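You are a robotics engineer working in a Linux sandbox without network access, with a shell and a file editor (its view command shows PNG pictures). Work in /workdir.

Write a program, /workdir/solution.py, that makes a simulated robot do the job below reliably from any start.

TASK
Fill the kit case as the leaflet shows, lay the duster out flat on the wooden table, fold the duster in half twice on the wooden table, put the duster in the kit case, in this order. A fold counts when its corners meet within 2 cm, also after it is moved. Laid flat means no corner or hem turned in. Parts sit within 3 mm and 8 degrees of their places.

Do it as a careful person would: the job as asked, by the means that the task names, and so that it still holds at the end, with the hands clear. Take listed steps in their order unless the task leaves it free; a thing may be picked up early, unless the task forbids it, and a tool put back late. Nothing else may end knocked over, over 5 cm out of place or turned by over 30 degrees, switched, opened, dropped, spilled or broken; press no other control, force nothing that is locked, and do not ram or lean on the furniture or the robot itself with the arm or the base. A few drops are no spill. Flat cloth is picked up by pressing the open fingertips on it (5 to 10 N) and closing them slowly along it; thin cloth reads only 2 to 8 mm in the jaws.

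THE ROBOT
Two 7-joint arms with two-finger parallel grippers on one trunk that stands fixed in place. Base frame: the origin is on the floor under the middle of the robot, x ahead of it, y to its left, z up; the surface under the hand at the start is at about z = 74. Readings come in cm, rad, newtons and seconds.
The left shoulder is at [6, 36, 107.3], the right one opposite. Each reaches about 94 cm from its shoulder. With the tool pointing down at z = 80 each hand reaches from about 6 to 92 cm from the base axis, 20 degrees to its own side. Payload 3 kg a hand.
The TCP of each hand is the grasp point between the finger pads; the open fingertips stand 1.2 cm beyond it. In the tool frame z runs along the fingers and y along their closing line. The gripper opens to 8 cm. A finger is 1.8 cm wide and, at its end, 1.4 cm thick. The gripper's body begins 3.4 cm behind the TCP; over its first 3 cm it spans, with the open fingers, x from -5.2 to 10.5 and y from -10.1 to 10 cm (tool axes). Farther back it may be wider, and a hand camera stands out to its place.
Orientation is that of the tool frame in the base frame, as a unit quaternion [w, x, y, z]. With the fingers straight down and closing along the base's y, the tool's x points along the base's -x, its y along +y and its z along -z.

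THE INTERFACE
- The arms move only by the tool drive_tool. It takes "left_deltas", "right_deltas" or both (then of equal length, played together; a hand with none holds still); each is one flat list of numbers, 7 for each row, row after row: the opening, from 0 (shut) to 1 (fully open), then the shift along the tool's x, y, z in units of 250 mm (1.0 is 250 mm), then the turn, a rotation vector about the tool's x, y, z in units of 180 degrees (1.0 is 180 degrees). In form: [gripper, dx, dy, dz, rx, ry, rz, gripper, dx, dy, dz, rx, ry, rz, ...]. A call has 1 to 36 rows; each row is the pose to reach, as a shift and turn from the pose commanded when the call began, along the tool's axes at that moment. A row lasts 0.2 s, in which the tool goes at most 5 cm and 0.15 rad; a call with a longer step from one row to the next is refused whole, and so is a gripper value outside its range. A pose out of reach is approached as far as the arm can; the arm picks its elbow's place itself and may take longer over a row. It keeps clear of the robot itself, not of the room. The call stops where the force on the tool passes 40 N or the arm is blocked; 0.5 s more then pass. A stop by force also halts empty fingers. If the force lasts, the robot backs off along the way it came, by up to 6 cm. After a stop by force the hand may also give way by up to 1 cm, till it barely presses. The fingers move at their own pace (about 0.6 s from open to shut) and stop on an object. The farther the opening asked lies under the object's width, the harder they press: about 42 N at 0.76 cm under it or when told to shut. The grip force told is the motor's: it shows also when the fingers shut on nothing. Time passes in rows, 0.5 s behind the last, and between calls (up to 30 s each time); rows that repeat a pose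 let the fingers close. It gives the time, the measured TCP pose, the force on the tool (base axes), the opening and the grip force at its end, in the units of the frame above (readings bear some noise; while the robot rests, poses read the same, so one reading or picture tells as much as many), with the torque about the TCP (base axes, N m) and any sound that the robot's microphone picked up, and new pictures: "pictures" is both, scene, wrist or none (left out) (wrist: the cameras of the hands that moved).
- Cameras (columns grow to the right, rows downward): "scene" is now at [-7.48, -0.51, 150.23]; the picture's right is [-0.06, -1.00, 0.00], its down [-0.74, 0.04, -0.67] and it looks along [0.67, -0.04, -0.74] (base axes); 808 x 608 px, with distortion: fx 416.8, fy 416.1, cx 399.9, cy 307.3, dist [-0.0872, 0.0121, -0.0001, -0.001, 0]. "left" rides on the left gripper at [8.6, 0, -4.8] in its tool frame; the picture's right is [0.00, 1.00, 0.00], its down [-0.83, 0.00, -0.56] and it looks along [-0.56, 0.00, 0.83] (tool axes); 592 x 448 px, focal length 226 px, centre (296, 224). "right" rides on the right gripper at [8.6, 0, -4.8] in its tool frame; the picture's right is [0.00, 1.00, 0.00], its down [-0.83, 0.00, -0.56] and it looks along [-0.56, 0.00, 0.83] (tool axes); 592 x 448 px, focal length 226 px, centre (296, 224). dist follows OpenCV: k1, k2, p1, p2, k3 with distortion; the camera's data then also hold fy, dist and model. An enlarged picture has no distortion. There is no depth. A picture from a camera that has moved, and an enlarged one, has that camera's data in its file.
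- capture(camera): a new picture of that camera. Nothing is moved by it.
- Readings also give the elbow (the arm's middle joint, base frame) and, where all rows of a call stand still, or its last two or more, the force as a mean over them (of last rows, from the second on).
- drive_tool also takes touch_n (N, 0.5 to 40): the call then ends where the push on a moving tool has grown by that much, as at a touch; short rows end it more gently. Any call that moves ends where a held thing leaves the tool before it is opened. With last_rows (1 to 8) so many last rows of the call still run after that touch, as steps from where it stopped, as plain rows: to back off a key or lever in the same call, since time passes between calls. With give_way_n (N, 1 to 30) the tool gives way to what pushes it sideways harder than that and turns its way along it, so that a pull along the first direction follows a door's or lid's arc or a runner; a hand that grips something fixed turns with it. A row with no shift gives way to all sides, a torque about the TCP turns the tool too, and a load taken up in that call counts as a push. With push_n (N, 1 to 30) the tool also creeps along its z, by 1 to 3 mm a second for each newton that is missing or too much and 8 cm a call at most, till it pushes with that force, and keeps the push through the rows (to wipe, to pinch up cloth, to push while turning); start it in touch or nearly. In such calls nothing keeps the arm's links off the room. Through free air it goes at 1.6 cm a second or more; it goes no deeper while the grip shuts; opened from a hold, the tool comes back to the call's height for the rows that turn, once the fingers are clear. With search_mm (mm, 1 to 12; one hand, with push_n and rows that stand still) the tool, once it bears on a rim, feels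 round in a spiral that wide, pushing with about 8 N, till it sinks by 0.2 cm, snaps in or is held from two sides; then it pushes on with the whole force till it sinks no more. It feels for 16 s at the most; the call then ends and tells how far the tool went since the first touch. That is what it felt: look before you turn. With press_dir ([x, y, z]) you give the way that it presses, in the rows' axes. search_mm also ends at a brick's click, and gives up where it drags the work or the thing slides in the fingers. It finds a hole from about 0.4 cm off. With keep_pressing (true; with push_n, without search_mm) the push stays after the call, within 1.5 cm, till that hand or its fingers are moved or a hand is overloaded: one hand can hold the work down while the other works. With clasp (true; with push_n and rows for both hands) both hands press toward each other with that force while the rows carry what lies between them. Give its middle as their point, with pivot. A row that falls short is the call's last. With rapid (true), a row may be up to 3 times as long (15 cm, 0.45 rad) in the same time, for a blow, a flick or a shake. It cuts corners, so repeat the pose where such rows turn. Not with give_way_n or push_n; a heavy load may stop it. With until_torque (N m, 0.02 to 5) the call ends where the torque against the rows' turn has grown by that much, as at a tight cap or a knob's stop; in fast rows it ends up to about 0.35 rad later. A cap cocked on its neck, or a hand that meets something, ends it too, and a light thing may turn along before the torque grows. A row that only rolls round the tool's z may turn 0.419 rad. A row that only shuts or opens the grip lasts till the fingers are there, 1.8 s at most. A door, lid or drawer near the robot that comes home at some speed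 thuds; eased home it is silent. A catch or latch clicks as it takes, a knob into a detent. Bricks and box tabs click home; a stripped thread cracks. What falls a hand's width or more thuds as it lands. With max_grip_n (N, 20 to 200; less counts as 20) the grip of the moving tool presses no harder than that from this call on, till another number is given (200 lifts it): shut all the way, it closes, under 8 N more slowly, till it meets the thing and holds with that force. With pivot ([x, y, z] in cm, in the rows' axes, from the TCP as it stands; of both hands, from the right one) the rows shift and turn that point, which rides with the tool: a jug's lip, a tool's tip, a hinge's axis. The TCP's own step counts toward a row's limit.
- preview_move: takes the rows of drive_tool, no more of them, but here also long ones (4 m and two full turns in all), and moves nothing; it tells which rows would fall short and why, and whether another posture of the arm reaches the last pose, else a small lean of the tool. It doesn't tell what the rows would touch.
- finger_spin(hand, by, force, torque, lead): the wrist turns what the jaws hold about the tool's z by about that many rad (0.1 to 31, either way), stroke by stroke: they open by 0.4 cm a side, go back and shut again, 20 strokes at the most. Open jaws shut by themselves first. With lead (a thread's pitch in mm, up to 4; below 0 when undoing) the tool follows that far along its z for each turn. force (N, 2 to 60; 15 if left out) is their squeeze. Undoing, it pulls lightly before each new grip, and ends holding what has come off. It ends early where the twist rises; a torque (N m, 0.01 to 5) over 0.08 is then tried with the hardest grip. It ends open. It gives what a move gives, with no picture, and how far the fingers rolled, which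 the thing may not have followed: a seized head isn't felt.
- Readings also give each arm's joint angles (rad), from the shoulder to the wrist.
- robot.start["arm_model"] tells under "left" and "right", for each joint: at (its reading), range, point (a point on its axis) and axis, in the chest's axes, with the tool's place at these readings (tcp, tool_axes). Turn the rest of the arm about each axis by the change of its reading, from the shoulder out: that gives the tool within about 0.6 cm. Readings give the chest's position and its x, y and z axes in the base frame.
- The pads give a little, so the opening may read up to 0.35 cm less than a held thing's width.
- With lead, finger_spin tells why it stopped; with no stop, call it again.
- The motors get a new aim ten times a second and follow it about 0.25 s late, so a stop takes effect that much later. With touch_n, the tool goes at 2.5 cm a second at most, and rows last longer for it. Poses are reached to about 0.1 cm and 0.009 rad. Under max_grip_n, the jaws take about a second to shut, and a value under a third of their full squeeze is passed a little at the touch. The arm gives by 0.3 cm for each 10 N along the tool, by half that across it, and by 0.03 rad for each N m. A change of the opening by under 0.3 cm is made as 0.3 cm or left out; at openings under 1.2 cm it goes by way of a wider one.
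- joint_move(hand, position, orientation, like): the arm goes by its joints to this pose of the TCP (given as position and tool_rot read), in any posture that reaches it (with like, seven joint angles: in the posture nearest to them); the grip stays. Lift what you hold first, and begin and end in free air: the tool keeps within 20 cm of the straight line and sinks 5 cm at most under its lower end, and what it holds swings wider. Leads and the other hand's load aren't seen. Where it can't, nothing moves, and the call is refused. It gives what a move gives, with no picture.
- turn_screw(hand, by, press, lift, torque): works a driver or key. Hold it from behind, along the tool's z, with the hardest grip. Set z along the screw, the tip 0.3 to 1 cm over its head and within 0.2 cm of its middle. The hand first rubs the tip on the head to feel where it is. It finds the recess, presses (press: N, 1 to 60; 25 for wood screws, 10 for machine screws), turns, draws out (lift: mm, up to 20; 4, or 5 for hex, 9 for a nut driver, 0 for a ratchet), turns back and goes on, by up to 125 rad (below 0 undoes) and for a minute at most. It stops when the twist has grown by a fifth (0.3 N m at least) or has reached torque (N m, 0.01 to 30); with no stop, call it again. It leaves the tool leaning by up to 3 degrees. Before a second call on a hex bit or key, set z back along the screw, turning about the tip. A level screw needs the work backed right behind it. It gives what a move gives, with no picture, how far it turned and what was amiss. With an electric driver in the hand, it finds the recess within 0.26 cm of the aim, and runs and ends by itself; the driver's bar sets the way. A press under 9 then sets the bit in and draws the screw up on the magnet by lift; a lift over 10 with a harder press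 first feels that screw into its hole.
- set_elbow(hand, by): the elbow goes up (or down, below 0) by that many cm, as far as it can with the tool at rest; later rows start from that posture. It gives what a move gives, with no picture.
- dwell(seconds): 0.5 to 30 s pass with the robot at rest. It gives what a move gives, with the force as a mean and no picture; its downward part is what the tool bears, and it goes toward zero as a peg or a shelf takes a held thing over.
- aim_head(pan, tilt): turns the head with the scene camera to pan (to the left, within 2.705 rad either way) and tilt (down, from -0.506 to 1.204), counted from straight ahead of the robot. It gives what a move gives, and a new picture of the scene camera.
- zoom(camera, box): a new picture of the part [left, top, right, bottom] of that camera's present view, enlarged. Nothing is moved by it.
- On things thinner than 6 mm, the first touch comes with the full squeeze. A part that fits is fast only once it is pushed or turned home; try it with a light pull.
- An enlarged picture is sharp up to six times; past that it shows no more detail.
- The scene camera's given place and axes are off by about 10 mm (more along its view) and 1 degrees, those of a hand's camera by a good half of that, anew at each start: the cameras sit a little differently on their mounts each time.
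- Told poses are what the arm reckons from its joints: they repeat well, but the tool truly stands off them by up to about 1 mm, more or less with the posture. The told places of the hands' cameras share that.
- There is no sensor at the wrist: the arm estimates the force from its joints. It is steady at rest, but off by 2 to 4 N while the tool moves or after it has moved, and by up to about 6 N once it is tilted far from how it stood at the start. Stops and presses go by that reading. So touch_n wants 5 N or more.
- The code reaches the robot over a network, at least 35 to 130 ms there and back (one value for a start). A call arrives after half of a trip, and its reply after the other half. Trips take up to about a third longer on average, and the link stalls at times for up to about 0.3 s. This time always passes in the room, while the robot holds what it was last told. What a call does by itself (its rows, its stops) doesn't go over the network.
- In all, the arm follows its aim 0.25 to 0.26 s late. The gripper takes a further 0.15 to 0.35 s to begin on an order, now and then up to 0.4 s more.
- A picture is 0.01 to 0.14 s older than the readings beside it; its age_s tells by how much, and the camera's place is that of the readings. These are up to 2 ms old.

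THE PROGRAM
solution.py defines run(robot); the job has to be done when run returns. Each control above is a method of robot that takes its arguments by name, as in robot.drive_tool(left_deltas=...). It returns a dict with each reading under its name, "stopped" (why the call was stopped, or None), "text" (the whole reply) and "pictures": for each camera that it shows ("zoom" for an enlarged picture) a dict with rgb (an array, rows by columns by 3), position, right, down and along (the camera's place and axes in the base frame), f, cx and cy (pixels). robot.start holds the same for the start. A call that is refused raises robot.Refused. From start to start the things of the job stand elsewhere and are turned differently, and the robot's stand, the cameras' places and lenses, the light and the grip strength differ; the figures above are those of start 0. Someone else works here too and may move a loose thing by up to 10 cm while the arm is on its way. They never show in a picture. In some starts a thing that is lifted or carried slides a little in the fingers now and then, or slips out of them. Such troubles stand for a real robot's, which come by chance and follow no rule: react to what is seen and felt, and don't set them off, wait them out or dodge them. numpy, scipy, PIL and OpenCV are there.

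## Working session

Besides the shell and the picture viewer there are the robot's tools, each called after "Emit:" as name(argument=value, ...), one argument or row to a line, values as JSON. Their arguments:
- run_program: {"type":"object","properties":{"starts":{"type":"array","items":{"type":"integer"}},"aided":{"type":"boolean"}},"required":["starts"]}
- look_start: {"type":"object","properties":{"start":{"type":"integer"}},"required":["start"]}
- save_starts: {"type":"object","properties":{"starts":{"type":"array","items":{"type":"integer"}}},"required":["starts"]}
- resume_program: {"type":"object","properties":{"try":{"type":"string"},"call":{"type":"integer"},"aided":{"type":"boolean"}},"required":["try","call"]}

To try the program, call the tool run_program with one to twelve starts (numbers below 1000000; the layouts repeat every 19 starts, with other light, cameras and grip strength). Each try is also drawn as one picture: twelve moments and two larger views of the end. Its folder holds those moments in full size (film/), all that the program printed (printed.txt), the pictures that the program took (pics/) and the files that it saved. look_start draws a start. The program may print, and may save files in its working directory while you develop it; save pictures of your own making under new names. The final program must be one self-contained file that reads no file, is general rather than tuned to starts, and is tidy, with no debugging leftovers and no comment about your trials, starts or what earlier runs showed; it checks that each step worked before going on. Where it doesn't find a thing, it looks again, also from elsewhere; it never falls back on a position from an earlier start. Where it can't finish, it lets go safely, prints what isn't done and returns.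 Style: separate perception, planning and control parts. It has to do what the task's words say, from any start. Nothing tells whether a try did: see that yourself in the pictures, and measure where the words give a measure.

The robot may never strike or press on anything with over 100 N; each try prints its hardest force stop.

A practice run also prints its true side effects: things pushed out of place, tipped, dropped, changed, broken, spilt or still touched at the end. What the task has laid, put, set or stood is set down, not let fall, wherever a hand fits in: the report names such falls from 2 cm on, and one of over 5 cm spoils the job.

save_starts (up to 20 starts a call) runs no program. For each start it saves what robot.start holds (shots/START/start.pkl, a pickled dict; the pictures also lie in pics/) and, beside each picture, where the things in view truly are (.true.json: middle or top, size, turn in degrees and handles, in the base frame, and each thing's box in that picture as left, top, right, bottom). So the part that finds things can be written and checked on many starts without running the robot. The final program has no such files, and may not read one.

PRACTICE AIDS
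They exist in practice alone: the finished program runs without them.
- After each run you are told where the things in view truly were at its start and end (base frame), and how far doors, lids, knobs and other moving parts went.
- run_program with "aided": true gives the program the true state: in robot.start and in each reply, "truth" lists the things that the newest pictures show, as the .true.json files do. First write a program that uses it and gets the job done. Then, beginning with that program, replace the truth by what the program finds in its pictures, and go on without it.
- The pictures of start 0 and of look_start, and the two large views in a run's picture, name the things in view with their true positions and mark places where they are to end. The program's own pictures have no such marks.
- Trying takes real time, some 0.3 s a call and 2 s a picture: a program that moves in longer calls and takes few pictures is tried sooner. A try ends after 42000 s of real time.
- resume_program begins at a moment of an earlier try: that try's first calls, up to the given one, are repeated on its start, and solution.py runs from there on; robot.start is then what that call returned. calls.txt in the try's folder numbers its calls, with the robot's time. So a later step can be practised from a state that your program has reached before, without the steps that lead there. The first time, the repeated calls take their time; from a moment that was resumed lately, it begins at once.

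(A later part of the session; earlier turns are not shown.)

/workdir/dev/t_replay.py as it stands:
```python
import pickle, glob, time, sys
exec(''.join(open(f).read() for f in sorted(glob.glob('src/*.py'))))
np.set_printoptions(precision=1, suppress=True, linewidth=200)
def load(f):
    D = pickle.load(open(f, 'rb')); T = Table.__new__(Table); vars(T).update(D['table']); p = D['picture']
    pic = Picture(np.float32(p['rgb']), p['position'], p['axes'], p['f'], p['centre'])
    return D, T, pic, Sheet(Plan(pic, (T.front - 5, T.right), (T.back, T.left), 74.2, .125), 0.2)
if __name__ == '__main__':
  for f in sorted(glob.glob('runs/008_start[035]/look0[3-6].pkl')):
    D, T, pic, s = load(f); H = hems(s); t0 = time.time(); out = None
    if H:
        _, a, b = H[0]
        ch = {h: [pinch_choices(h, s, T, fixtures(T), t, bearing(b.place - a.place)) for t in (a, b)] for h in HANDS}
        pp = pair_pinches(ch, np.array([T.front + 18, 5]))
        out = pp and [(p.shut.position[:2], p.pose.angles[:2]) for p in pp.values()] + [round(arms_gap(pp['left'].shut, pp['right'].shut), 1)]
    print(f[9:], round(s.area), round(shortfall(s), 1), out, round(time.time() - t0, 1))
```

```bash
cd /workdir && cat src/a_geometry.py src/b_pictures.py src/k_arms.py src/m_place.py
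```

```text
"""Fill the cleaning kit, lay the duster flat, fold it twice and put it in the case.

Lengths are in cm, angles in degrees, and places in the robot's base frame.
The file has four parts: geometry, perception, planning and control.
"""
import contextlib
import copy
import itertools

import cv2
import numpy as np
from scipy import ndimage, optimize, spatial
from scipy.spatial.transform import Rotation

# =====================================================================================
# Geometry
# =====================================================================================

TABLE_Z = 74.0
FINGERTIP = 1.2                      # the fingertips' reach beyond the TCP
HANDS = ("left", "right")
SIDE = {"left": 1.0, "right": -1.0}
UP = np.array([0.0, 0.0, 1.0])


def unit(v):
    v = np.asarray(v, float)
    return v / max(np.linalg.norm(v), 1e-9)


def dist(a, b):
    return float(np.linalg.norm(np.asarray(a, float) - np.asarray(b, float)))


def at(point, z):
    """The point with the same x and y at height z."""
    return np.array([point[0], point[1], z], float)


def bearing(v):
    return float(np.degrees(np.arctan2(v[1], v[0])))


def heading(angle):
    return np.array([np.cos(np.radians(angle)), np.sin(np.radians(angle))])


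def perp(v):
    return np.array([-v[1], v[0]], float)


def wrap(angle, period=360.0):
    return (angle + period / 2) % period - period / 2


def about(axis, angle):
    return Rotation.from_rotvec(unit(axis) * np.radians(angle)).as_matrix()


def turn_between(a, b):
    return Rotation.from_matrix(a.T @ b).as_rotvec()


def continued(before, turn):
    """The rotation vector `turn`, told the long way round if that goes on from `before`."""
    return min(turn, turn - 2 * np.pi * unit(turn), key=lambda other: dist(other, before))


class Pose:
    """The place and attitude of a tool.

    With no pitch and roll the fingers point down and the hand's camera looks toward the
    bearing `yaw`; the fingers close across that bearing. A positive pitch leans the hand
    away from its camera's side, and roll leans it along its closing line.
    """
    DOWN = np.diag([-1.0, 1.0, -1.0])

    def __init__(self, position, yaw=0.0, pitch=0.0, roll=0.0):
        self.position = np.array(position, float)
        self.angles = np.array([yaw, pitch, roll], float)
        self.yaw = float(yaw)
        self.axes = Rotation.from_euler("ZYX", self.angles, degrees=True).as_matrix() @ self.DOWN

    @staticmethod
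    def from_axes(position, axes):
        return Pose(position, *Rotation.from_matrix(axes @ Pose.DOWN).as_euler("ZYX", degrees=True))

    @staticmethod
    def read(reply, hand):
        w, x, y, z = reply[hand + "_tool_rot"]
        return Pose.from_axes(reply[hand + "_position"], Rotation.from_quat([x, y, z, w]).as_matrix())

    def moved_to(self, position):
        return Pose(position, *self.angles)

    def shifted(self, shift):
        return self.moved_to(self.position + shift)

    def raised_to(self, z):
        return self.moved_to(at(self.position, z))

    def turned(self, axis, angle):
        return Pose.from_axes(self.position, about(axis, angle) @ self.axes)

    def toward(self, other, share):
        return Pose(self.position + (other.position - self.position) * share,
                    *(self.angles + (other.angles - self.angles) * share))

    def place(self, local):
        return self.position + np.asarray(local, float) @ self.axes.T


# =====================================================================================
# Perception
# =====================================================================================

class Picture:
    """A picture free of distortion, with the place and axes of its camera."""

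    def __init__(self, rgb, position, axes, f, centre):
        self.rgb, self.position, self.axes, self.f, self.centre = rgb, position, axes, f, centre

    @staticmethod
    def read(data):
        axes = Rotation.from_matrix([data["right"], data["down"], data["along"]]).as_matrix()
        return Picture(np.ascontiguousarray(data["rgb"], np.float32),
                       np.array(data["position"], float), axes, data["f"],
                       np.array([data["cx"], data["cy"]]))

    def remounted(self, mount):
        """The same picture from a camera shifted (cm) and turned (rad) along its own axes."""
        return Picture(self.rgb, self.position + mount[:3] @ self.axes,
                       Rotation.from_rotvec(mount[3:6]).as_matrix() @ self.axes,
                       self.f, self.centre)

    def tinted(self, gains):
        return Picture(self.rgb * np.float32(gains), self.position, self.axes, self.f, self.centre)

    def above_fingers(self):
        """The part of a hand's whole picture that its fingers leave free."""
        return Picture(self.rgb[:int(0.645 * len(self.rgb))], self.position, self.axes, self.f, self.centre)

    def painted(self, things, colour):
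        """The picture with convex things, given by points, painted over."""
        rgb = self.rgb.copy()
        for points in things:
            cv2.fillConvexPoly(rgb, cv2.convexHull(np.int32(self.project(points))), colour.tolist())
        return Picture(rgb, self.position, self.axes, self.f, self.centre)

    @property
    def size(self):
        return np.array(self.rgb.shape[1::-1])

    def project(self, points):
        seen = (np.asarray(points, float) - self.position) @ self.axes.T
        return self.f * seen[..., :2] / np.maximum(seen[..., 2:], 1e-2) + self.centre

    def rays(self, pixels):
        flat = (np.asarray(pixels, float) - self.centre) / self.f
        return np.concatenate([flat, np.ones_like(flat[..., :1])], -1) @ self.axes

    def on_level(self, pixels, z):
        rays = self.rays(pixels)
        return self.position + rays * (z - self.position[2]) / np.minimum(rays[..., 2:], -1e-6)

    def shows(self, pixels, margin=1.0):
        return np.all((pixels > margin) & (pixels < self.size - margin), axis=-1)

    def sample(self, pixels, image=None):
        where = np.float32(pixels - 0.5)
        return cv2.remap(self.rgb if image is None else image, where[..., 0], where[..., 1],
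                         cv2.INTER_LINEAR)

    def box_round(self, points, margin=6):
        pixels = self.project(points)
        low = np.clip(pixels.min(0) - margin, 0, self.size - 16)
        high = np.clip(pixels.max(0) + margin, low + 16, self.size)
        return [int(v) for v in (*low, *high)]


class Plan:
    """A level plane as seen from straight above: rows run along x, columns along y."""

    def __init__(self, picture, low, high, z, cell):
        self.low, self.cell = np.array(low, float), cell
        x, y = np.meshgrid(np.arange(low[0], high[0], cell), np.arange(low[1], high[1], cell),
                           indexing="ij")
        self.places = np.stack([x, y], -1)
        pixels = picture.project(np.stack([x, y, np.full_like(x, z)], -1))
        self.seen = picture.shows(pixels)
        self.rgb = picture.sample(pixels)


def trace_edges(picture, image, points, normals, reach, signed=True):
    """Finds a model's edges in `image`, within `reach` cm along their normals.

    With `signed`, only steps that rise along the normal count. Returns for each point the
    pixel of the edge, the direction across it, the pixels per cm and the step's strength.
    """
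    start = picture.project(points)
    along = (picture.project(points + normals * 0.01) - start) / 0.01
    scale = np.linalg.norm(along, axis=1)
    offsets = np.linspace(-reach, reach, 41)
    pixels = start[:, None] + along[:, None] * offsets[None, :, None]
    profile = picture.sample(pixels, image).reshape(len(points), len(offsets), -1)
    blur = np.clip(0.7 / (np.median(scale) * (offsets[1] - offsets[0])), 0.7, 6)
    slope = ndimage.gaussian_filter1d(profile, blur, axis=1, order=1, mode="nearest") * blur
    slope = np.maximum(slope[..., 0], 0) if signed else np.linalg.norm(slope, axis=2)
    best = np.argmax(slope * (1 - 0.4 * (offsets / reach) ** 2), axis=1).clip(1, len(offsets) - 2)
    before, peak, after = (slope[np.arange(len(points)), best + k] for k in (-1, 0, 1))
    between = np.clip(0.5 * (after - before) / np.maximum(2 * peak - before - after, 1e-6), -1, 1)
    found = offsets[best] + between * (offsets[1] - offsets[0])
    strength = peak * picture.shows(pixels).all(1) * (np.abs(found) < 0.9 * reach)
    return start + along * found[:, None], along / scale[:, None], scale, strength


def brightness(rgb):
    return rgb.mean(-1)


def blueness(rgb):
    return (rgb[..., 2] - rgb[..., 0]) / (rgb[..., 2] + rgb[..., 0] + 20)


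def largest_patch(mask, weight=None):
    labels, count = ndimage.label(mask)
    if count == 0:
        return mask
    sizes = ndimage.sum(mask if weight is None else weight, labels, np.arange(1, count + 1))
    return labels == 1 + np.argmax(sizes)


# =====================================================================================
# Control
# =====================================================================================

class Unfinished(Exception):
    """A part of the job can't be done."""


class Arms:
    """Moves the hands through steps in the base frame and keeps the latest readings."""
    ROWS, ROW_TURN = 36, 7.2

    def __init__(self, robot):
        self.robot = robot
        self.readings = dict(robot.start)
        self.opening = {hand: self.width(hand) for hand in HANDS}
        self.obstacles = []
        self.stopped = None

    def pose(self, hand):
        return unwound(hand, Pose.read(self.readings, hand))

    def poses(self, hands=HANDS):
        return {hand: self.pose(hand) for hand in hands}

    def width(self, hand):
        return self.readings[hand + "_gripper_width"]

    def force(self, hand):
        return np.array(self.readings[hand + "_ft_force"])

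    def is_at(self, step):
        return all(dist(self.pose(hand).position, pose.position) < 1.2
                   and np.linalg.norm(turn_between(self.pose(hand).axes, pose.axes)) < 0.06
                   for hand, pose in step.items())

    def deltas(self, rows, openings):
        """The robot's form of steps, each with an opening for every hand."""
        deltas = {}
        for hand, now in self.poses(rows[0]).items():
            turn, deltas[hand + "_deltas"] = np.zeros(3), []
            for row, opening in zip(rows, openings):
                turn = continued(turn, turn_between(now.axes, row[hand].axes))
                deltas[hand + "_deltas"] += map(float, (
                    np.clip(opening[hand] / FULL_OPENING, 0, 1),
                    *(row[hand].position - now.position) @ now.axes / 25, *turn / np.pi))
        return deltas

    def send(self, rows, openings, **options):
        """Drives through short steps in one call; True unless it is stopped."""
        self.readings.update(self.robot.drive_tool(pictures="none", **self.deltas(rows, openings), **options))
        self.opening.update(openings[-1])
        self.stopped = self.readings["stopped"]
        return not self.stopped

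    def move(self, *steps, pace=4.5, opening=None, **options):
        """Takes the hands through steps, `pace` cm a row; True if they arrive.

        The jaws go to `opening`, which may be a dict with a value for each hand.
        """
        hands = [hand for hand in HANDS if any(hand in step for step in steps)]
        for hand in hands:
            self.lift_elbow(hand)
        grip = {hand: self.opening[hand] if opening is None else opening for hand in hands}
        if isinstance(opening, dict):
            grip = {hand: opening[hand] for hand in hands}
        rows = interpolated(self.poses(hands), steps, pace, self.ROW_TURN)
        batches = (rows[first:first + self.ROWS] for first in range(0, len(rows), self.ROWS))
        return all(self.send(batch, [grip] * len(batch), **options) and self.is_at(batch[-1])
                   for batch in batches)

    def play(self, rows):
        """Drives through (step, opening) rows that lie close together; True unless that is stopped."""
        steps, openings = [self.poses(rows[0][0])], []
        for step, opening in rows:
            fine = interpolated(steps[-1], [step], 4.5, self.ROW_TURN)
            steps, openings = steps + fine, openings + [dict.fromkeys(step, opening)] * len(fine)
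        return self.send(steps[1:], openings)

    def can_reach(self, steps):
        """Whether the robot can take the way through these steps."""
        rows = interpolated(self.poses(), steps, 40.0, 70.0)[:self.ROWS]
        try:
            reply = self.robot.preview_move(**self.deltas(rows, [self.opening] * len(rows)))
        except self.robot.Refused:
            return False
        return "fall short" not in reply["text"]

    def can_follow(self, steps):
        """Whether the way through these steps is clear of the room, and the robot can take it."""
        moving = {hand for step in steps for hand in step}
        return all(arms_gap(step) > 0.5 and min(clearance(self.obstacles, step[hand], 0.0) for hand in moving) > 0.2
                   for step in interpolated(self.poses(), steps, 3.0, 10.0)[1:]) and self.can_reach(steps)

    def travel(self, goal, onward=(), opening=None):
        """Takes hands through free air to a step, one first if need be, provided they can go onward."""
        routes = [[goal]] + [[{hand: goal[hand]}, goal] for hand in goal if len(goal) > 1]
        route = next((route for route in routes if self.can_follow([*route, *onward])), None)
        return route is not None and self.move(*route, opening=opening)

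    def lift_elbow(self, hand):
        """Brings an elbow back up that has wandered aside, so that it stays clear of the room."""
        pose = self.pose(hand)
        aside = perp(unit((pose.place([0, 0, -20.7]) - SHOULDER[hand])[:2]))
        if pose.position[2] > 81 and abs((self.readings[hand + "_elbow"] - SHOULDER[hand])[:2] @ aside) > 9:
            with contextlib.suppress(self.robot.Refused):
                self.readings.update(self.robot.set_elbow(hand=hand, by=20))

    def is_tangled(self, hand):
        """Whether the upper arm or the forearm has rolled far from where it is with the elbow up."""
        joints = self.readings[hand + "_joint angles"]
        return max(abs(joints[2]), abs(joints[4])) > 1.2

    def untangle(self, hand, pose):
        """Takes an arm by its joints to a pose, with the elbow up and the wrist unwound."""
        azimuth = np.radians(bearing(pose.position - SHOULDER[hand])) * -SIDE[hand]
        roll = azimuth + np.radians(unwound(hand, pose).yaw) * SIDE[hand]
        x, y, z, w = Rotation.from_matrix(pose.axes).as_quat()
        with contextlib.suppress(self.robot.Refused):
            self.readings.update(self.robot.joint_move(
                hand=hand, position=pose.position.tolist(), orientation=[w, x, y, z],
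                like=[azimuth, -0.5, 0.0, 2.5, 0.0, 1.1, roll]))

    def jaws(self, hands, opening, rows=1, **options):
        """Opens or shuts the fingers, evenly over so many rows."""
        return self.send([self.poses(hands)] * rows,
                         [{hand: self.opening[hand] + (opening - self.opening[hand]) * (k + 1) / rows
                           for hand in hands} for k in range(rows)], **options)

    def shift(self, hands, shift, **options):
        return self.move({hand: self.pose(hand).shifted(shift) for hand in hands}, **options)

    def rise(self, hands, z, **options):
        """Lifts those hands straight up that are lower than z."""
        low = {hand: leaned_into_reach(hand, pose.raised_to(z)) for hand, pose in self.poses(hands).items()
               if pose.position[2] < z - 0.5}
        return not low or self.move(low, **options)


class Eyes:
    """Takes pictures with the hands' cameras, corrected for their mounts and colour casts."""

    def __init__(self, robot):
        self.robot = robot
        self.mount = {hand: np.zeros(6) for hand in HANDS}
        self.gains = {}

    def corrected(self, hand, data):
        picture = Picture.read(data).remounted(self.mount[hand])
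        return picture.tinted(self.gains.setdefault(hand, wood_gains(picture)))

    def look(self, hand):
        return self.corrected(hand, self.robot.capture(camera=hand)["pictures"][hand])

    def enlarge(self, hand, picture, points, margin):
        """An enlarged picture of the points and their surroundings, which the present `picture` shows."""
        around = np.vstack([points + at(heading(angle) * margin * 1.4, 0) for angle in range(45, 360, 90)])
        return self.corrected(hand, self.robot.zoom(camera=hand, box=picture.box_round(around))["pictures"]["zoom"])


class Workplace:
    """The robot at its table: surveys it, and takes the hands about it."""
    LOOKOUTS = ((40, -34), (52, -18), (50, -48))
    RACK_VIEWS = {"right": ((-4, 2, 94, 0, 10), (-6, -2, 100, 70, 10), (-6, 3, 100, -80, 10)),
                  "left": ((-12, 20, 104, -30, 0), (-8, 24, 108, -90, 0), (-6, 24, 104, -140, 0))}
    CASE_VIEWS = ((6, -6, -90), (-3, -11, 0), (16, -6, -60), (-3, 16, 0), (-12, 0, -90))

    def __init__(self, robot):
        self.arms, self.eyes = Arms(robot), Eyes(robot)
        self.case = self.table = None

    # ---- getting about

    def park(self, hand):
        """A pose in which a hand is out of the other's way and view."""
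        if hand == "left":
            return Pose((34, 42, 112))
        return Pose((28, -42 if self.case is None else self.case.middle[1] - 13, 114))

    def make_room_for(self, hand):
        other = HANDS[1 - HANDS.index(hand)]
        if not self.arms.is_at({other: self.park(other)}):
            self.go({other: self.park(other)})

    def go(self, goal, onward=(), opening=None):
        """Takes hands to a step by a free way: directly, from above, or from their parking places."""
        arms = self.arms
        over = {hand: leaned_into_reach(hand, pose.raised_to(max(pose.position[2], 104)))
                for hand, pose in goal.items()}
        arms.rise(goal, min(88, *(pose.position[2] for pose in goal.values())))
        if arms.travel(goal, onward, opening):
            return True
        for retreat in (False, True):
            arms.rise(goal, 104)
            for hand in goal if retreat else ():
                arms.travel({hand: self.park(hand)})
                arms.untangle(hand, self.park(hand))
            if arms.travel(over, [goal, *onward], opening) and arms.move(goal):
                return True
        return False

    def approach(self, step, opening, height=84):
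        """Takes open hands down on a step from above."""
        above, near = ({hand: pose.raised_to(z(pose)) for hand, pose in step.items()}
                       for z in (lambda pose: height, lambda pose: pose.position[2] + 2.5))
        return (self.go(above, [step], opening) and self.arms.move(near, pace=3.0)
                and self.arms.move(step, pace=1.3))

    def hop(self, goal, opening=None):
        """Takes the right hand over the things on the table to a pose; True if it arrives."""
        start, middle = self.arms.pose("right"), self.case.place([-3, -4])
        for height in (94, 104):
            up, down = ([leaned_into_reach("right", higher) for higher in climb(
                self.table, pose, height - pose.position[2]) if pose.position[2] < height] for pose in (start, goal))
            leaving, coming = (leaned_into_reach("right", pose.moved_to(at(middle, height))) for pose in (start, goal))
            for detour in ([], [leaving], [coming], [leaving, coming]):
                steps = [{"right": pose} for pose in (*up, *detour, *down[::-1], goal)]
                if self.arms.can_follow(steps):
                    return self.arms.move(*steps, opening=opening)
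        return False

    # ---- surveying

    def case_views(self):
        """Pictures of the case and its surroundings, from one side after another."""
        for x, y, yaw in self.CASE_VIEWS:
            if self.hop(pulled_into_reach("right", Pose(self.case.place([x, y], 109), yaw, 5)), FULL_OPENING):
                yield self.eyes.look("right")

    def remeasure_case(self, picture, empty):
        """Takes up the place of the case from a picture; False if that doesn't show it."""
        rough, match = match_outline(picture.above_fingers(), self.case)
        case = match > 0.55 and refine_case(self.eyes.enlarge("right", picture, rough.rack_corners(), 1.0), rough, empty)
        self.case = case or self.case
        return bool(case)

    def find_case(self):
        for x, y in self.LOOKOUTS:
            self.go({"left": self.park("left"), "right": Pose((x, y, 114))})
            case, match = match_rack(self.eyes.look("right"), (x - 5, y - 41), (x + 60, y + 34),
                                     0.25, range(-30, 31, 5))
            if match > 0.7:
                return case
        raise Unfinished("the kit case can't be found")

    def overview(self):
        """Pictures of the whole table from both hands."""
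        x, y = self.case.middle
        self.go({"left": Pose((x - 3, y + 45, 116), 0, 5),
                 "right": pulled_into_reach("right", Pose((x, y + 3, 112), 0, 10))})
        return {hand: self.eyes.look(hand) for hand in HANDS}

    def rack_views(self, hand):
        """Traced pictures of the empty rack from several sides."""
        views = []
        self.make_room_for(hand)
        for x, y, z, yaw, pitch in self.RACK_VIEWS[hand]:
            pose = Pose(self.case.place([ROW_X + x, y], z), yaw, pitch)
            self.arms.move({hand: pulled_into_reach(hand, pose)})
            views.append(self.rack_view(hand, self.eyes.look(hand)))
        return views

    def rack_view(self, hand, picture):
        picture = self.eyes.enlarge(hand, picture, self.case.rack_corners(), 2.0)
        return picture, trace_rack(picture, self.case)

    def survey(self):
        """Finds the case and the table, and how the cameras sit on the hands."""
        for _ in range(3):
            self.eyes.mount = {hand: np.zeros(6) for hand in HANDS}
            self.case = self.find_case()
            overview = self.overview()
            views = {"right": [self.rack_view("right", overview["right"])] + self.rack_views("right"),
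                     "left": self.rack_views("left")}
            views = {hand: [view for view in views[hand] if view[1]] for hand in HANDS}
            if len(views["right"]) < 3 or len(views["left"]) < 2:
                continue
            right, self.case, misfit = calibrate(views["right"], self.case)
            left, _, other_misfit = calibrate(views["left"], self.case, fixed=True)
            self.eyes.mount = {"left": left, "right": right}
            self.table = Table([overview[hand].remounted(self.eyes.mount[hand]) for hand in HANDS])
            if self.table.found and max(misfit, other_misfit) < 0.04:
                self.arms.obstacles = fixtures(self.table) + case_solids(self.case)
                return
        raise Unfinished("the table and the case can't be measured")
```

```bash
cd /workdir && cat dev/d3.py dev/work.py dev/t_spread.py; sed -n 283,300p src/h_plan_duster.py
```

```text
class Trial(Logged):
    limit = 800; shots = 0
    def look(s, z=TABLE_Z + 0.2):
        if s.arms.readings['time'] > s.limit and not s.tag.startswith(('fold', 'stow')): raise Unfinished('time')
        return super().look(z)
    def truth(s, tag):
        s.scene = s.arms.robot.capture(camera='scene'); log('  AT', tag, TRUTH['duster']['own_corners'], [s.arms.width(h) for h in HANDS])
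    def snap(s, cam, box, tag):
        rgb = s.arms.robot.zoom(camera=cam, box=[int(v) for v in box])['pictures']['zoom']['rgb']; s.shots += 1
        cv2.imwrite(f'z_{COUNT[0]:02d}_{s.shots:03d}_{tag}.jpg', cv2.resize(np.ascontiguousarray(rgb[..., ::-1]), (320, 240), interpolation=cv2.INTER_AREA))
    def side(s, tag, below, half):
        s.truth(tag); pic = Picture.read(s.scene['pictures']['scene']); p = np.mean([s.arms.pose(h).position for h in HANDS], 0) - UP * below
        c = pic.project(p); r = half * pic.f / dist(pic.position, p); c = np.clip(c, [r * 1.34, r], pic.size - [r * 1.34, r])
        s.snap('scene', (c[0] - r * 1.33, c[1] - r, c[0] + r * 1.33, c[1] + r), tag)
    def shake(s):
        swing = float(s.rng.choice((3.0, 6.0))); s.side('hang', 17, 19); super().shake(swing); s.side(f'shaken{swing:.0f}', 17, 19)
    def fold(s, plan, in_turn=False):
        if in_turn and plan: plan.lean = int(s.rng.choice((0, 45))); log('LEAN', plan.lean)
        return super().fold(plan, in_turn)
    def carry(s, steps, pace):
        if s.tag == 'fold2' and pace > 2:
            s.truth('pinched')
            for h in HANDS: s.snap(h, (196, 215, 396, 365), 'pin' + h[0])
            ok = super().carry(steps[:-2], pace); s.side('f2hang', 7, 13); ok = ok and super().carry(steps[-2:], pace); s.truth('rolled'); return ok
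        ok = super().carry(steps, pace)
        if s.tag == 'fold2':
            s.truth('laid')
            for h in HANDS: s.snap(h, (166, 170, 426, 365), 'laid' + h[0])
        return ok
def run(robot):
    robot = Spy(robot)
    try:
        place = Workplace(robot); place.survey(); log('SURVEY', robot.time); t = Trial(place); t.rng = variant_rng(robot); head = None
        while True:
            sheet = t.fold(t.lay_flat(head)); line = sheet and sheet.middle_line()
            if line:
                sheet = t.fold(t.planner.second_fold(*line), in_turn=True) or t.look()
                if sheet.is_quarter():
                    sheet = t.stow(sheet); log('STOWED', t.planner.is_stowed(sheet), sheet.sides().round(1), round(sheet.area), mismatch())
            t.tag = 'unfold'
            if robot.time > t.limit - 150: break
            head = t.unfold(sheet) if sheet and sheet.area < 650 else None
        print('done')
    except Unfinished as e: print('unfinished', e)
    except Exception: log(traceback.format_exc()); print('crashed')
def mismatch():
    c = np.array(TRUTH['duster']['own_corners'])
    return np.array([[dist(a, b) for b in c] for a in c])[np.triu_indices(4, 1)].round(1)
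def variant_rng(robot):
    return np.random.default_rng(int(robot.start['pictures']['scene']['rgb'][::37, ::41].astype(int).sum()))
class Logged(DusterWork):
    tag = 'x'
    def sheet_in(s, picture, z):
        s.pictures = getattr(s, 'pictures', [])[-1:] + [picture]
        return super().sheet_in(picture, z)
    def look(s, z=TABLE_Z + 0.2):
        sheet = super().look(z); t = s.table
        show_sheet(s, sheet, Plan(s.pictures[0], (t.front - 5, t.right), (t.back, t.left), 74.2, .125), s.tag)
        keep(f'look{COUNT[0]:02d}', dict(picture=raw(s.pictures[1]), truth=TRUTH.get('duster'), table=vars(s.table), tag=s.tag, case=(*s.place.case.middle, s.place.case.yaw), mount=s.eyes.mount))
        if s.tag.startswith('fold'): log('FOLDED', s.tag, sheet.sides().round(1), round(sheet.area), TRUTH.get('duster') and mismatch())
        else: log('  hems', [(round(float(c), 1), a.place.round(1).tolist(), b.place.round(1).tolist()) for c, a, b in sorted(hems(sheet), key=lambda h: h[0])[:3]])
        return sheet
    def pinch(s, pinches, more=0.0, in_turn=False):
        mark(s, *[p.pose for p in pinches.values()]); ok = super().pinch(pinches, more, in_turn)
        log('PINCH' if ok else 'NOPINCH', s.tag, more, {h: s.arms.width(h) for h in pinches}, [(p.opening, p.push, p.pose.angles.round().astype(int).tolist(), round(wrist_bend(h, p.pose)), s.arms.readings[h + '_joint angles'][5]) for h, p in pinches.items()])
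        return ok
    def drag_out(s, *a):
        s.tag = 'drag'; return super().drag_out(*a)
    def smooth(s, sheet):
        s.tag = 'smooth'; log('SMOOTH'); return super().smooth(sheet)
    def stroke(s, presses, shifts):
        mark(s, *[p.pose for p in presses.values()]); return super().stroke(presses, shifts)
    def spread(s, plan):
        s.tag = 'toward' if plan.way < 0 else 'away'; return super().spread(plan)
    def fold(s, plan, in_turn=False):
        s.tag = 'fold2' if in_turn else 'fold1'; log('PLAN', s.tag, plan and plan.centre); return super().fold(plan, in_turn)
    def stow(s, square):
        s.tag = 'stow'; return super().stow(square)
    def carry(s, steps, pace):
        ok = super().carry(steps, pace)
        if not ok: log('CARRYFAIL')
        return ok
def tray_look(work, tag):
    case = work.place.case; c = case.place(TRAY_MIDDLE)
    work.place.go({'right': leaned_into_reach('right', Pose((c[0] - 2, c[1], 102), 0, 25))}, opening=8)
    pic = work.eyes.look('right'); pic = work.eyes.enlarge('right', pic, case.place(TRAY_MIDDLE + TRAY_HALF * np.array([[1, 1], [1, -1], [-1, 1], [-1, -1]]), 75), 2)
    keep('tray', dict(picture=raw(pic), truth=TRUTH.get('duster'), case=(*case.middle, case.yaw)))
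    plan = Plan(pic, c[:2] - 13, c[:2] + 13, 75, .0625); cv2.imwrite('top_99_tray.jpg', np.uint8(np.clip(plan.rgb[::-1, ::-1, ::-1], 0, 255)))
    if TRUTH.get('duster'): log('FOLDED tray', mismatch(), (np.array(TRUTH['duster']['own_corners']) - at(c, 74)).round(1).tolist(), TRUTH['duster']['top_z'])
exec(open('dev/t_replay.py').read().split("if __name__")[0])
n=0
for f in sorted(glob.glob(f'runs/{sys.argv[1]}_*/look*.pkl')):
    D,T,pic,s=load(f)
    if not s.found or s.area<450 or D['tag'].startswith('fold'): continue
    P=DusterPlanner(T,Case(*D['case'])); H=sorted(hems(s),key=lambda h:h[0])[:2]; out=[]
    for c,a,b in H:
        p=P.spread(s,a,b,True)
        if p:
            e=p.lay(31)[-1]; out.append(f"{'aw' if p.way>0 else 'to'} lane {p.lane-P.lane:.0f} "+' '.join(f"{e[h].angles.round().astype(int)}b{wrist_bend(h,e[h]):.0f}" for h in HANDS))
        else: out.append('NONE')
    print(f[9:-4].replace('start','').replace('look',''),round(s.area),' | '.join(out))
             if Pair(poses_of(pinches)).can_turn(middle) and self.allows(pinches)), 10))
        plans = (self.fit_spread(pinches, away, abs((Pair(poses_of(pinches)).middle - a.place) @ across), is_hem)
                 for pinches, away in options + [(pinches, False) for pinches, away in options[:3] if away])
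        return next(filter(None, plans), None)

    def fit_spread(self, pinches, away, inset, is_hem):
        """The plan that lays the duster between the table's edge and the leaflet, or None."""
        pair, front, inset = Pair(poses_of(pinches)), self.table.front, np.clip(inset, 1.2, 3.0)
        for ease, lane in itertools.product(((0, 0), (0.5, 0), (1, 0), (1, 12), (1, 22)),
                                            self.lane + np.array([0, 4, 8])):
            back = self.table.clear_to(lane - 19, lane + 19) - 0.7
            margin = np.clip(back - front - DUSTER_SIDE - 0.5, 1.7, 3.5) if is_hem else 9.0
            first, last = min(back, front + 42), front + margin + inset
            if away:
                first, last = front - 4, front + margin + DUSTER_SIDE - inset
            plan = Spread(pinches, pair.eased(*ease), lane, first, last, DUSTER_SIDE - inset)
            steps = plan.lay(DUSTER_SIDE - 2.5)
            if all(plan.pair.can_turn(np.array([x, lane])) and is_free(self.obstacles, step, 7.0)
```

```bash
cd /workdir && python dev/t_spread.py 066 2>&1 | head -170
```

```text
1/03 674 aw lane 4 [49  0  0]b36 [109   0   0]b39 | aw lane 4 [-167    0    0]b35 [-34   0   0]b39
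1/04 917 aw lane 0 [-133    0    0]b36 [-16   0   0]b36 | to lane 0 [-50   8  -3]b18 [52  8  3]b18
1/05 948 aw lane 0 [-132    0    0]b37 [-47   0   0]b37 | NONE
1/06 980 to lane 0 [-51   8  -3]b18 [51  8  3]b18 | aw lane 8 [-159    0    0]b34 [159   0   0]b41
1/07 1047 aw lane 0 [-136    0    0]b37 [-48   0   0]b37 | aw lane 0 [-137    0    0]b37 [-1  0  0]b37
1/08 1051 aw lane 0 [42  0  0]b37 [-45   0   0]b37 | to lane 0 [-45   8  -2]b18 [46  8  2]b18
1/09 982 aw lane 0 [-131    0    0]b37 [-50   0   0]b37 | aw lane 0 [-94   0   0]b37 [-2  0  0]b37
1/10 1032 aw lane 0 [-134    0    0]b37 [-45   0   0]b37 | to lane 0 [-41   8  -1]b19 [49  8  2]b19
1/11 1048 aw lane 0 [-133    0    0]b37 [-46   0   0]b37 | to lane 0 [-41   8  -1]b19 [43  8  2]b19
1/12 981 aw lane 0 [-133    0    0]b37 [-47   0   0]b37 | aw lane 0 [-100    0    0]b37 [-5  0  0]b37
1/13 1032 aw lane 0 [-131    0    0]b37 [-47   0   0]b37 | to lane 0 [-40   8  -1]b18 [46  8  2]b19
1/14 1047 aw lane 0 [-134    0    0]b37 [-47   0   0]b37 | to lane 0 [-42   8  -2]b19 [48  8  2]b19
1/15 986 aw lane 0 [-131    0    0]b37 [-47   0   0]b37 | aw lane 0 [-95   0   0]b37 [-2  0  0]b37
1/16 1039 aw lane 0 [-131    0    0]b37 [-47   0   0]b37 | to lane 0 [-47   8  -2]b19 [42  8  2]b19
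1/17 1046 aw lane 0 [-130    0    0]b37 [-49   0   0]b37 | to lane 0 [-43   8  -2]b19 [40  8  1]b19
1/18 987 aw lane 0 [-133    0    0]b37 [-47   0   0]b37 | aw lane 0 [-95   0   0]b37 [-4  0  0]b37
1/19 1032 aw lane 0 [-131    0    0]b37 [-47   0   0]b37 | to lane 0 [-41   8  -1]b19 [47  8  2]b19
1/20 1048 to lane 0 [-43   8  -2]b19 [44  8  2]b19 | aw lane 0 [-134    0    0]b37 [-50   0   0]b37
1/21 992 aw lane 0 [-131    0    0]b37 [-48   0   0]b37 | aw lane 0 [-97   0   0]b36 [0 0 0]b36
1/22 1035 aw lane 0 [-135    0    0]b37 [-46   0   0]b37 | to lane 0 [-46   8  -2]b19 [42  8  2]b19
1/23 1054 to lane 0 [-44   8  -2]b19 [46  8  2]b19 | aw lane 0 [-133    0    0]b37 [-49   0   0]b37
11/04 494 aw lane 0 [25  0  0]b37 [149   0   0]b37 | to lane 0 [-62   5  -3]b16 [49  6  2]b16
11/05 951 aw lane 0 [-90   0   0]b36 [-55   0   0]b36 | to lane 0 [-51   8  -3]b18 [71  6  5]b19
11/06 1056 aw lane 4 [-123    0    0]b35 [133   0   0]b38 | aw lane 4 [-134    0    0]b35 [-47   0   0]b39
11/07 1106 aw lane 4 [-135    0    0]b35 [-46   0   0]b39 | aw lane 0 [22  0  0]b37 [148   0   0]b37
12/04 483 to lane 0 [46  2 10]b18 [112   2  10]b18 | aw lane 0 [-180    0    0]b31 [0 0 0]b31
12/05 690 NONE | aw lane 0 [-180    0    0]b31 [0 0 0]b31
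12/06 792 to lane 0 [-48  10  -2]b17 [-48   1 -10]b18 | to lane 0 [-30  10   1]b17 [56  9  4]b18
12/07 721 aw lane 0 [-180    0    0]b31 [0 0 0]b31 | NONE
12/08 1036 to lane 0 [-41  10  -1]b17 [48 10  2]b17 | aw lane 0 [0 0 0]b29 [0 0 0]b29
12/09 1099 aw lane 4 [26  0  0]b29 [-7  0  0]b32 | to lane 0 [38  3 10]b19 [130  -1  10]b19
12/13 508 aw lane 4 [22  0  0]b29 [-17   0   0]b32 | aw lane 0 [-180    0    0]b30 [0 0 0]b30
12/14 1001 aw lane 0 [-180    0    0]b30 [0 0 0]b30 | to lane 0 [-50  10  -3]b17 [48 10  2]b17
12/15 1092 to lane 0 [58  0 10]b19 [135  -2  10]b19 | to lane 0 [-46  10  -2]b17 [46 10  2]b17
13/02 455 aw lane 0 [-156    0    0]b31 [42  0  0]b31 | to lane 0 [-90   6  -8]b18 [59  9  4]b17
13/03 520 aw lane 0 [-153    0    0]b31 [-23   0   0]b31 | aw lane 4 [ -1 -10   3]b17 [-179   15    3]b16
13/04 851 to lane 0 [-46  10  -2]b17 [30 10 -1]b17 | to lane 0 [-49  10  -2]b17 [47 10  2]b17
13/05 863 aw lane 8 [40  0  0]b28 [134   0   0]b34 | to lane 0 [-53  10  -3]b18 [59  9  4]b18
13/06 1030 to lane 0 [-47  10  -2]b17 [47 10  2]b17 | to lane 0 [-42  10  -1]b17 [53 10  3]b17
13/07 1103 aw lane 4 [ 0 -8  1]b18 [180  12   0]b16 | aw lane 0 [44  0  0]b31 [-42   0   0]b31
13/12 485 to lane 0 [-67   9  -5]b17 [84  7  8]b18 | aw lane 0 [179  13  -3]b16 [-179   13    3]b16
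13/13 977 aw lane 4 [179  10  -3]b17 [-179   15    3]b16 | aw lane 0 [ -1 -13   3]b16 [-179   13    3]b16
13/14 1060 aw lane 0 [ -1 -13   3]b16 [-179   13    3]b16 | aw lane 8 [-132    0    0]b28 [-44   0   0]b35
13/15 1070 aw lane 0 [-133    0    0]b31 [-42   0   0]b31 | aw lane 0 [ -1 -13   3]b16 [-179   13    3]b16
13/16 1001 to lane 0 [-46  10  -2]b17 [47 10  2]b17 | aw lane 0 [-156    0    0]b31 [-29   0   0]b31
13/17 1077 to lane 0 [-42  10  -1]b17 [46 10  2]b17 | aw lane 4 [ -1 -10   3]b17 [-179   15    3]b16
15/05 887 aw lane 4 [-180    0    0]b23 [0 0 0]b26 | NONE
15/06 1025 to lane 0 [-48  14  -1]b19 [44 14  1]b19 | to lane 0 [143 -14  -1]b19 [ 1 11 -9]b20
15/07 1100 to lane 0 [-61  13  -5]b19 [31 14 -2]b19 | to lane 0 [-43  12  -1]b16 [43 12  1]b16
15/10 457 
15/12 454 aw lane 4 [-40   0   0]b23 [-24   0   0]b26 | aw lane 4 [-14   0   0]b23 [-25   0   0]b26
15/14 480 aw lane 4 [0 0 0]b23 [0 0 0]b26 | aw lane 4 [-180    0    0]b23 [0 0 0]b26
17/04 492 aw lane 8 [52  0  0]b23 [108   0   0]b29 | aw lane 0 [-43   0   0]b25 [-26   0   0]b25
17/05 846 aw lane 0 [-134    0    0]b25 [-47   0   0]b25 | aw lane 4 [43  0  0]b23 [133   0   0]b26
17/06 1062 aw lane 0 [-126    0    0]b25 [134   0   0]b25 | aw lane 0 [-135    0    0]b25 [-29   0   0]b25
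17/07 1105 aw lane 0 [-158    0    0]b25 [-27   0   0]b25 | aw lane 0 [34  0  0]b25 [-41   0   0]b25
17/08 1107 aw lane 0 [32  0  0]b25 [135   0   0]b25 | aw lane 0 [-158    0    0]b25 [-28   0   0]b25
17/09 989 aw lane 4 [33  0  0]b24 [157   0   0]b27 | to lane 0 [-39  12   0]b16 [49 12  2]b16
17/10 1089 aw lane 0 [40  0  0]b25 [-35   0   0]b25 | to lane 0 [-25  12   3]b16 [-159  -11    4]b16
17/17 505 to lane 0 [-36  12   1]b16 [47 12  1]b16 | to lane 0 [-104    6  -11]b17 [56 12  3]b16
17/18 683 aw lane 0 [-133    0    0]b25 [128   0   0]b25 | NONE
2/04 450 aw lane 0 [-50   0   0]b28 [1 0 0]b28 | aw lane 0 [27  0  0]b28 [3 0 0]b28
2/05 538 to lane 0 [-61   9  -4]b16 [-61  -1 -10]b17 | to lane 0 [-63   9  -4]b16 [36 10  0]b16
2/06 803 aw lane 0 [-180    0    0]b28 [0 0 0]b28 | to lane 0 [-47  10  -2]b17 [12  9 -4]b17
2/12 882 aw lane 0 [-180    0    0]b29 [0 0 0]b29 | to lane 0 [-61   9  -4]b18 [35 10  0]b17
2/13 1031 aw lane 0 [0 0 0]b28 [0 0 0]b28 | to lane 0 [-46  10  -2]b17 [48 10  2]b17
2/14 1097 aw lane 0 [21  0  0]b29 [-16   0   0]b29 | to lane 0 [41  2 10]b18 [93  5  8]b18
3/02 479 to lane 0 [-39   6  -1]b18 [66  3  2]b17 | aw lane 8 [-38   0   0]b41 [-19   0   0]b51
3/03 568 aw lane 8 [-147    0    0]b41 [-25   0   0]b51 | to lane 0 [45  2  6]b19 [135  -1   4]b17
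3/04 951 aw lane 8 [  0 -14   1]b18 [180  22   0]b18 | to lane 4 [-58   5  -4]b17 [51  2  1]b16
3/05 924 to lane 4 [-52   5  -3]b17 [50  2  1]b16 | NONE
3/06 1010 aw lane 8 [23  0  0]b41 [-22   0   0]b51 | to lane 0 [45  2  6]b19 [133  -1   4]b17
3/07 1092 aw lane 8 [21  0  0]b41 [-24   0   0]b51 | aw lane 8 [180  14  -1]b17 [180  22   0]b18
3/12 474 to lane 4 [-19   6   0]b17 [55  2  1]b16 | to lane 0 [-102    1   -6]b18 [106   1   4]b17
3/13 462 aw lane 8 [0 0 0]b41 [0 0 0]b51 | to lane 4 [-60   5  -4]b18 [44  2  0]b17
3/14 857 to lane 4 [-46   5  -3]b17 [49  2  1]b16 | NONE
3/15 962 to lane 4 [-57   5  -4]b17 [45  2  0]b16 | aw lane 8 [  0 -14   1]b18 [180  22   0]b18
3/16 942 aw lane 8 [-121    0    0]b38 [-1  0  0]b48 | aw lane 8 [42  0  0]b41 [-23   0   0]b51
3/17 942 aw lane 8 [-122    0    0]b38 [-3  0  0]b48 | aw lane 8 [41  0  0]b41 [-24   0   0]b51
3/18 993 to lane 4 [-49   5  -3]b17 [52  2  1]b16 | aw lane 8 [180  14  -1]b17 [180  22   0]b18
4/02 481 to lane 0 [-38  10   0]b17 [60  9  4]b17 | aw lane 0 [  0 -10   1]b17 [  0 -10  -1]b17
4/04 702 to lane 0 [-41  10  -1]b17 [-48   1 -10]b18 | to lane 0 [-70   8  -6]b17 [56  9  3]b17
4/05 1004 aw lane 0 [  0 -10   1]b17 [  0 -10  -1]b17 | to lane 0 [-42  10  -1]b17 [49 10  2]b17
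4/06 1062 aw lane 0 [0 0 0]b30 [0 0 0]b30 | aw lane 0 [0 0 0]b29 [0 0 0]b29
4/07 1083 aw lane 0 [  0 -10   1]b17 [  0 -10  -1]b17 | to lane 0 [37  3  9]b19 [130  -1  10]b19
4/15 553 to lane 0 [-34  10   0]b17 [37 10  0]b17 | to lane 0 [-29  10   1]b17 [-33   4  -9]b18
4/16 630 to lane 0 [44  2 10]b18 [131  -1  10]b18 | aw lane 0 [180  10  -1]b17 [  0 -10  -1]b17
4/17 683 to lane 0 [-52  10  -3]b17 [109   3  10]b18 | aw lane 0 [180  10  -1]b17 [  0 -10  -1]b17
4/18 687 aw lane 0 [  0 -10   1]b17 [  0 -10  -1]b17 | aw lane 0 [  0 -10   1]b17 [  0 -10  -1]b17
4/19 654 aw lane 0 [-180    0    0]b30 [0 0 0]b30 | aw lane 0 [180  10  -1]b17 [  0 -10  -1]b17
5/02 489 to lane 0 [-36  10   0]b17 [39 10  1]b17 | aw lane 4 [-88   0   0]b30 [-41   0   0]b33
5/03 478 aw lane 8 [48  0  0]b28 [131   0   0]b35 | to lane 0 [-81   7  -7]b18 [40 10  1]b17
5/04 1065 to lane 0 [-46  10  -2]b17 [45 10  2]b17 | to lane 0 [-62   9  -5]b18 [41 10  1]b17
5/05 1106 aw lane 8 [44  0  0]b28 [135   0   0]b34 | aw lane 8 [-135    0    0]b28 [135   0   0]b34
5/09 669 aw lane 8 [47  0  0]b28 [132   0   0]b35 | aw lane 0 [-131    0    0]b30 [-43   0   0]b30
5/10 1055 aw lane 0 [-132    0    0]b30 [-39   0   0]b30 | to lane 0 [-48  10  -2]b17 [47 10  2]b17
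5/11 1095 aw lane 8 [44  0  0]b28 [132   0   0]b35 | aw lane 8 [-137    0    0]b28 [134   0   0]b34
5/18 481 to lane 0 [-66   9  -5]b17 [43 10  1]b17 | to lane 0 [-75   8  -6]b18 [99  4  9]b18
5/19 462 to lane 0 [-68   8  -5]b18 [52 10  3]b17 | aw lane 4 [-94   0   0]b30 [94  0  0]b33
5/20 684 aw lane 4 [-120    0    0]b29 [-47   0   0]b33 | to lane 0 [-60   9  -4]b17 [71  8  6]b18
6/03 510 aw lane 8 [-126    0    0]b41 [-52   0   0]b51 | aw lane 8 [29  0  0]b41 [44  0  0]b51
6/04 675 to lane 0 [-52   5  -3]b19 [66  3  2]b17 | to lane 4 [-44   6  -2]b17 [47  2  0]b16
6/05 945 aw lane 8 [-130    0    0]b40 [-44   0   0]b50 | aw lane 8 [-63   0   0]b38 [-40   0   0]b48
6/06 956 aw lane 8 [-124    0    0]b38 [148   0   0]b48 | to lane 0 [-49   5  -2]b19 [67  3  2]b17
6/07 942 aw lane 8 [-135    0    0]b40 [137   0   0]b50 | aw lane 8 [-155    0    0]b41 [-35   0   0]b51
6/08 1062 to lane 4 [-45   5  -2]b17 [48  2  0]b16 | NONE
6/09 1109 aw lane 8 [46  0  0]b41 [137   0   0]b50 | to lane 4 [-43   6  -2]b17 [47  2  0]b16
6/16 516 aw lane 4 [-128    0    0]b41 [127   0   0]b46 | aw lane 8 [  0 -12   0]b22 [180  12   0]b32
6/17 513 to lane 4 [-33   6  -1]b17 [42  2  0]b16 | to lane 0 [-64   5  -4]b19 [62  3  2]b17
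6/18 699 aw lane 8 [  0 -12   0]b22 [180  12   0]b32 | aw lane 8 [-151    0    0]b41 [-27   0   0]b51
8/04 760 aw lane 8 [-136    0    0]b28 [-39   0   0]b36 | to lane 4 [-49  11  -5]b18 [54  8  2]b18
8/05 747 aw lane 8 [-136    0    0]b27 [-45   0   0]b36 | to lane 4 [-55  10  -6]b19 [-149   -8    1]b18
8/06 888 NONE | aw lane 8 [35  0  0]b26 [-27   0   0]b34
8/07 844 aw lane 8 [-160    0    0]b26 [-32   0   0]b34 | to lane 0 [-78   7  -7]b17 [62  9  4]b18
8/08 921 to lane 4 [-49  11  -5]b18 [48  8  1]b18 | aw lane 8 [-136    0    0]b27 [-33   0   0]b35
8/09 1016 to lane 4 [-52  11  -5]b18 [47  8  1]b18 | to lane 4 [-38  12  -2]b17 [45  8  0]b18
8/10 1078 to lane 4 [-51  11  -5]b17 [47  8  1]b18 | to lane 4 [-33  12  -1]b17 [42  8  0]b18
8/11 1094 to lane 4 [-50  11  -5]b18 [48  8  1]b18 | aw lane 8 [-140    0    0]b28 [139   0   0]b36
8/12 977 aw lane 8 [29  0  0]b28 [-31   0   0]b36 | aw lane 8 [180   8  -1]b16 [180  12   0]b20
8/13 1073 aw lane 8 [39  0  0]b28 [139   0   0]b36 | aw lane 8 [-149    0    0]b28 [-25   0   0]b36
8/14 1092 aw lane 8 [23  0  0]b28 [144   0   0]b36 | to lane 4 [-32  12  -1]b18 [45  8  0]b18
8/15 910 to lane 0 [-37  10  -1]b16 [84  7  7]b19 | aw lane 8 [-125    0    0]b28 [-39   0   0]b36
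8/16 829 aw lane 8 [-155    0    0]b28 [-23   0   0]b36 | aw lane 8 [-122    0    0]b28 [-37   0   0]b36
8/17 901 aw lane 8 [29  0  0]b27 [-39   0   0]b35 | NONE
```

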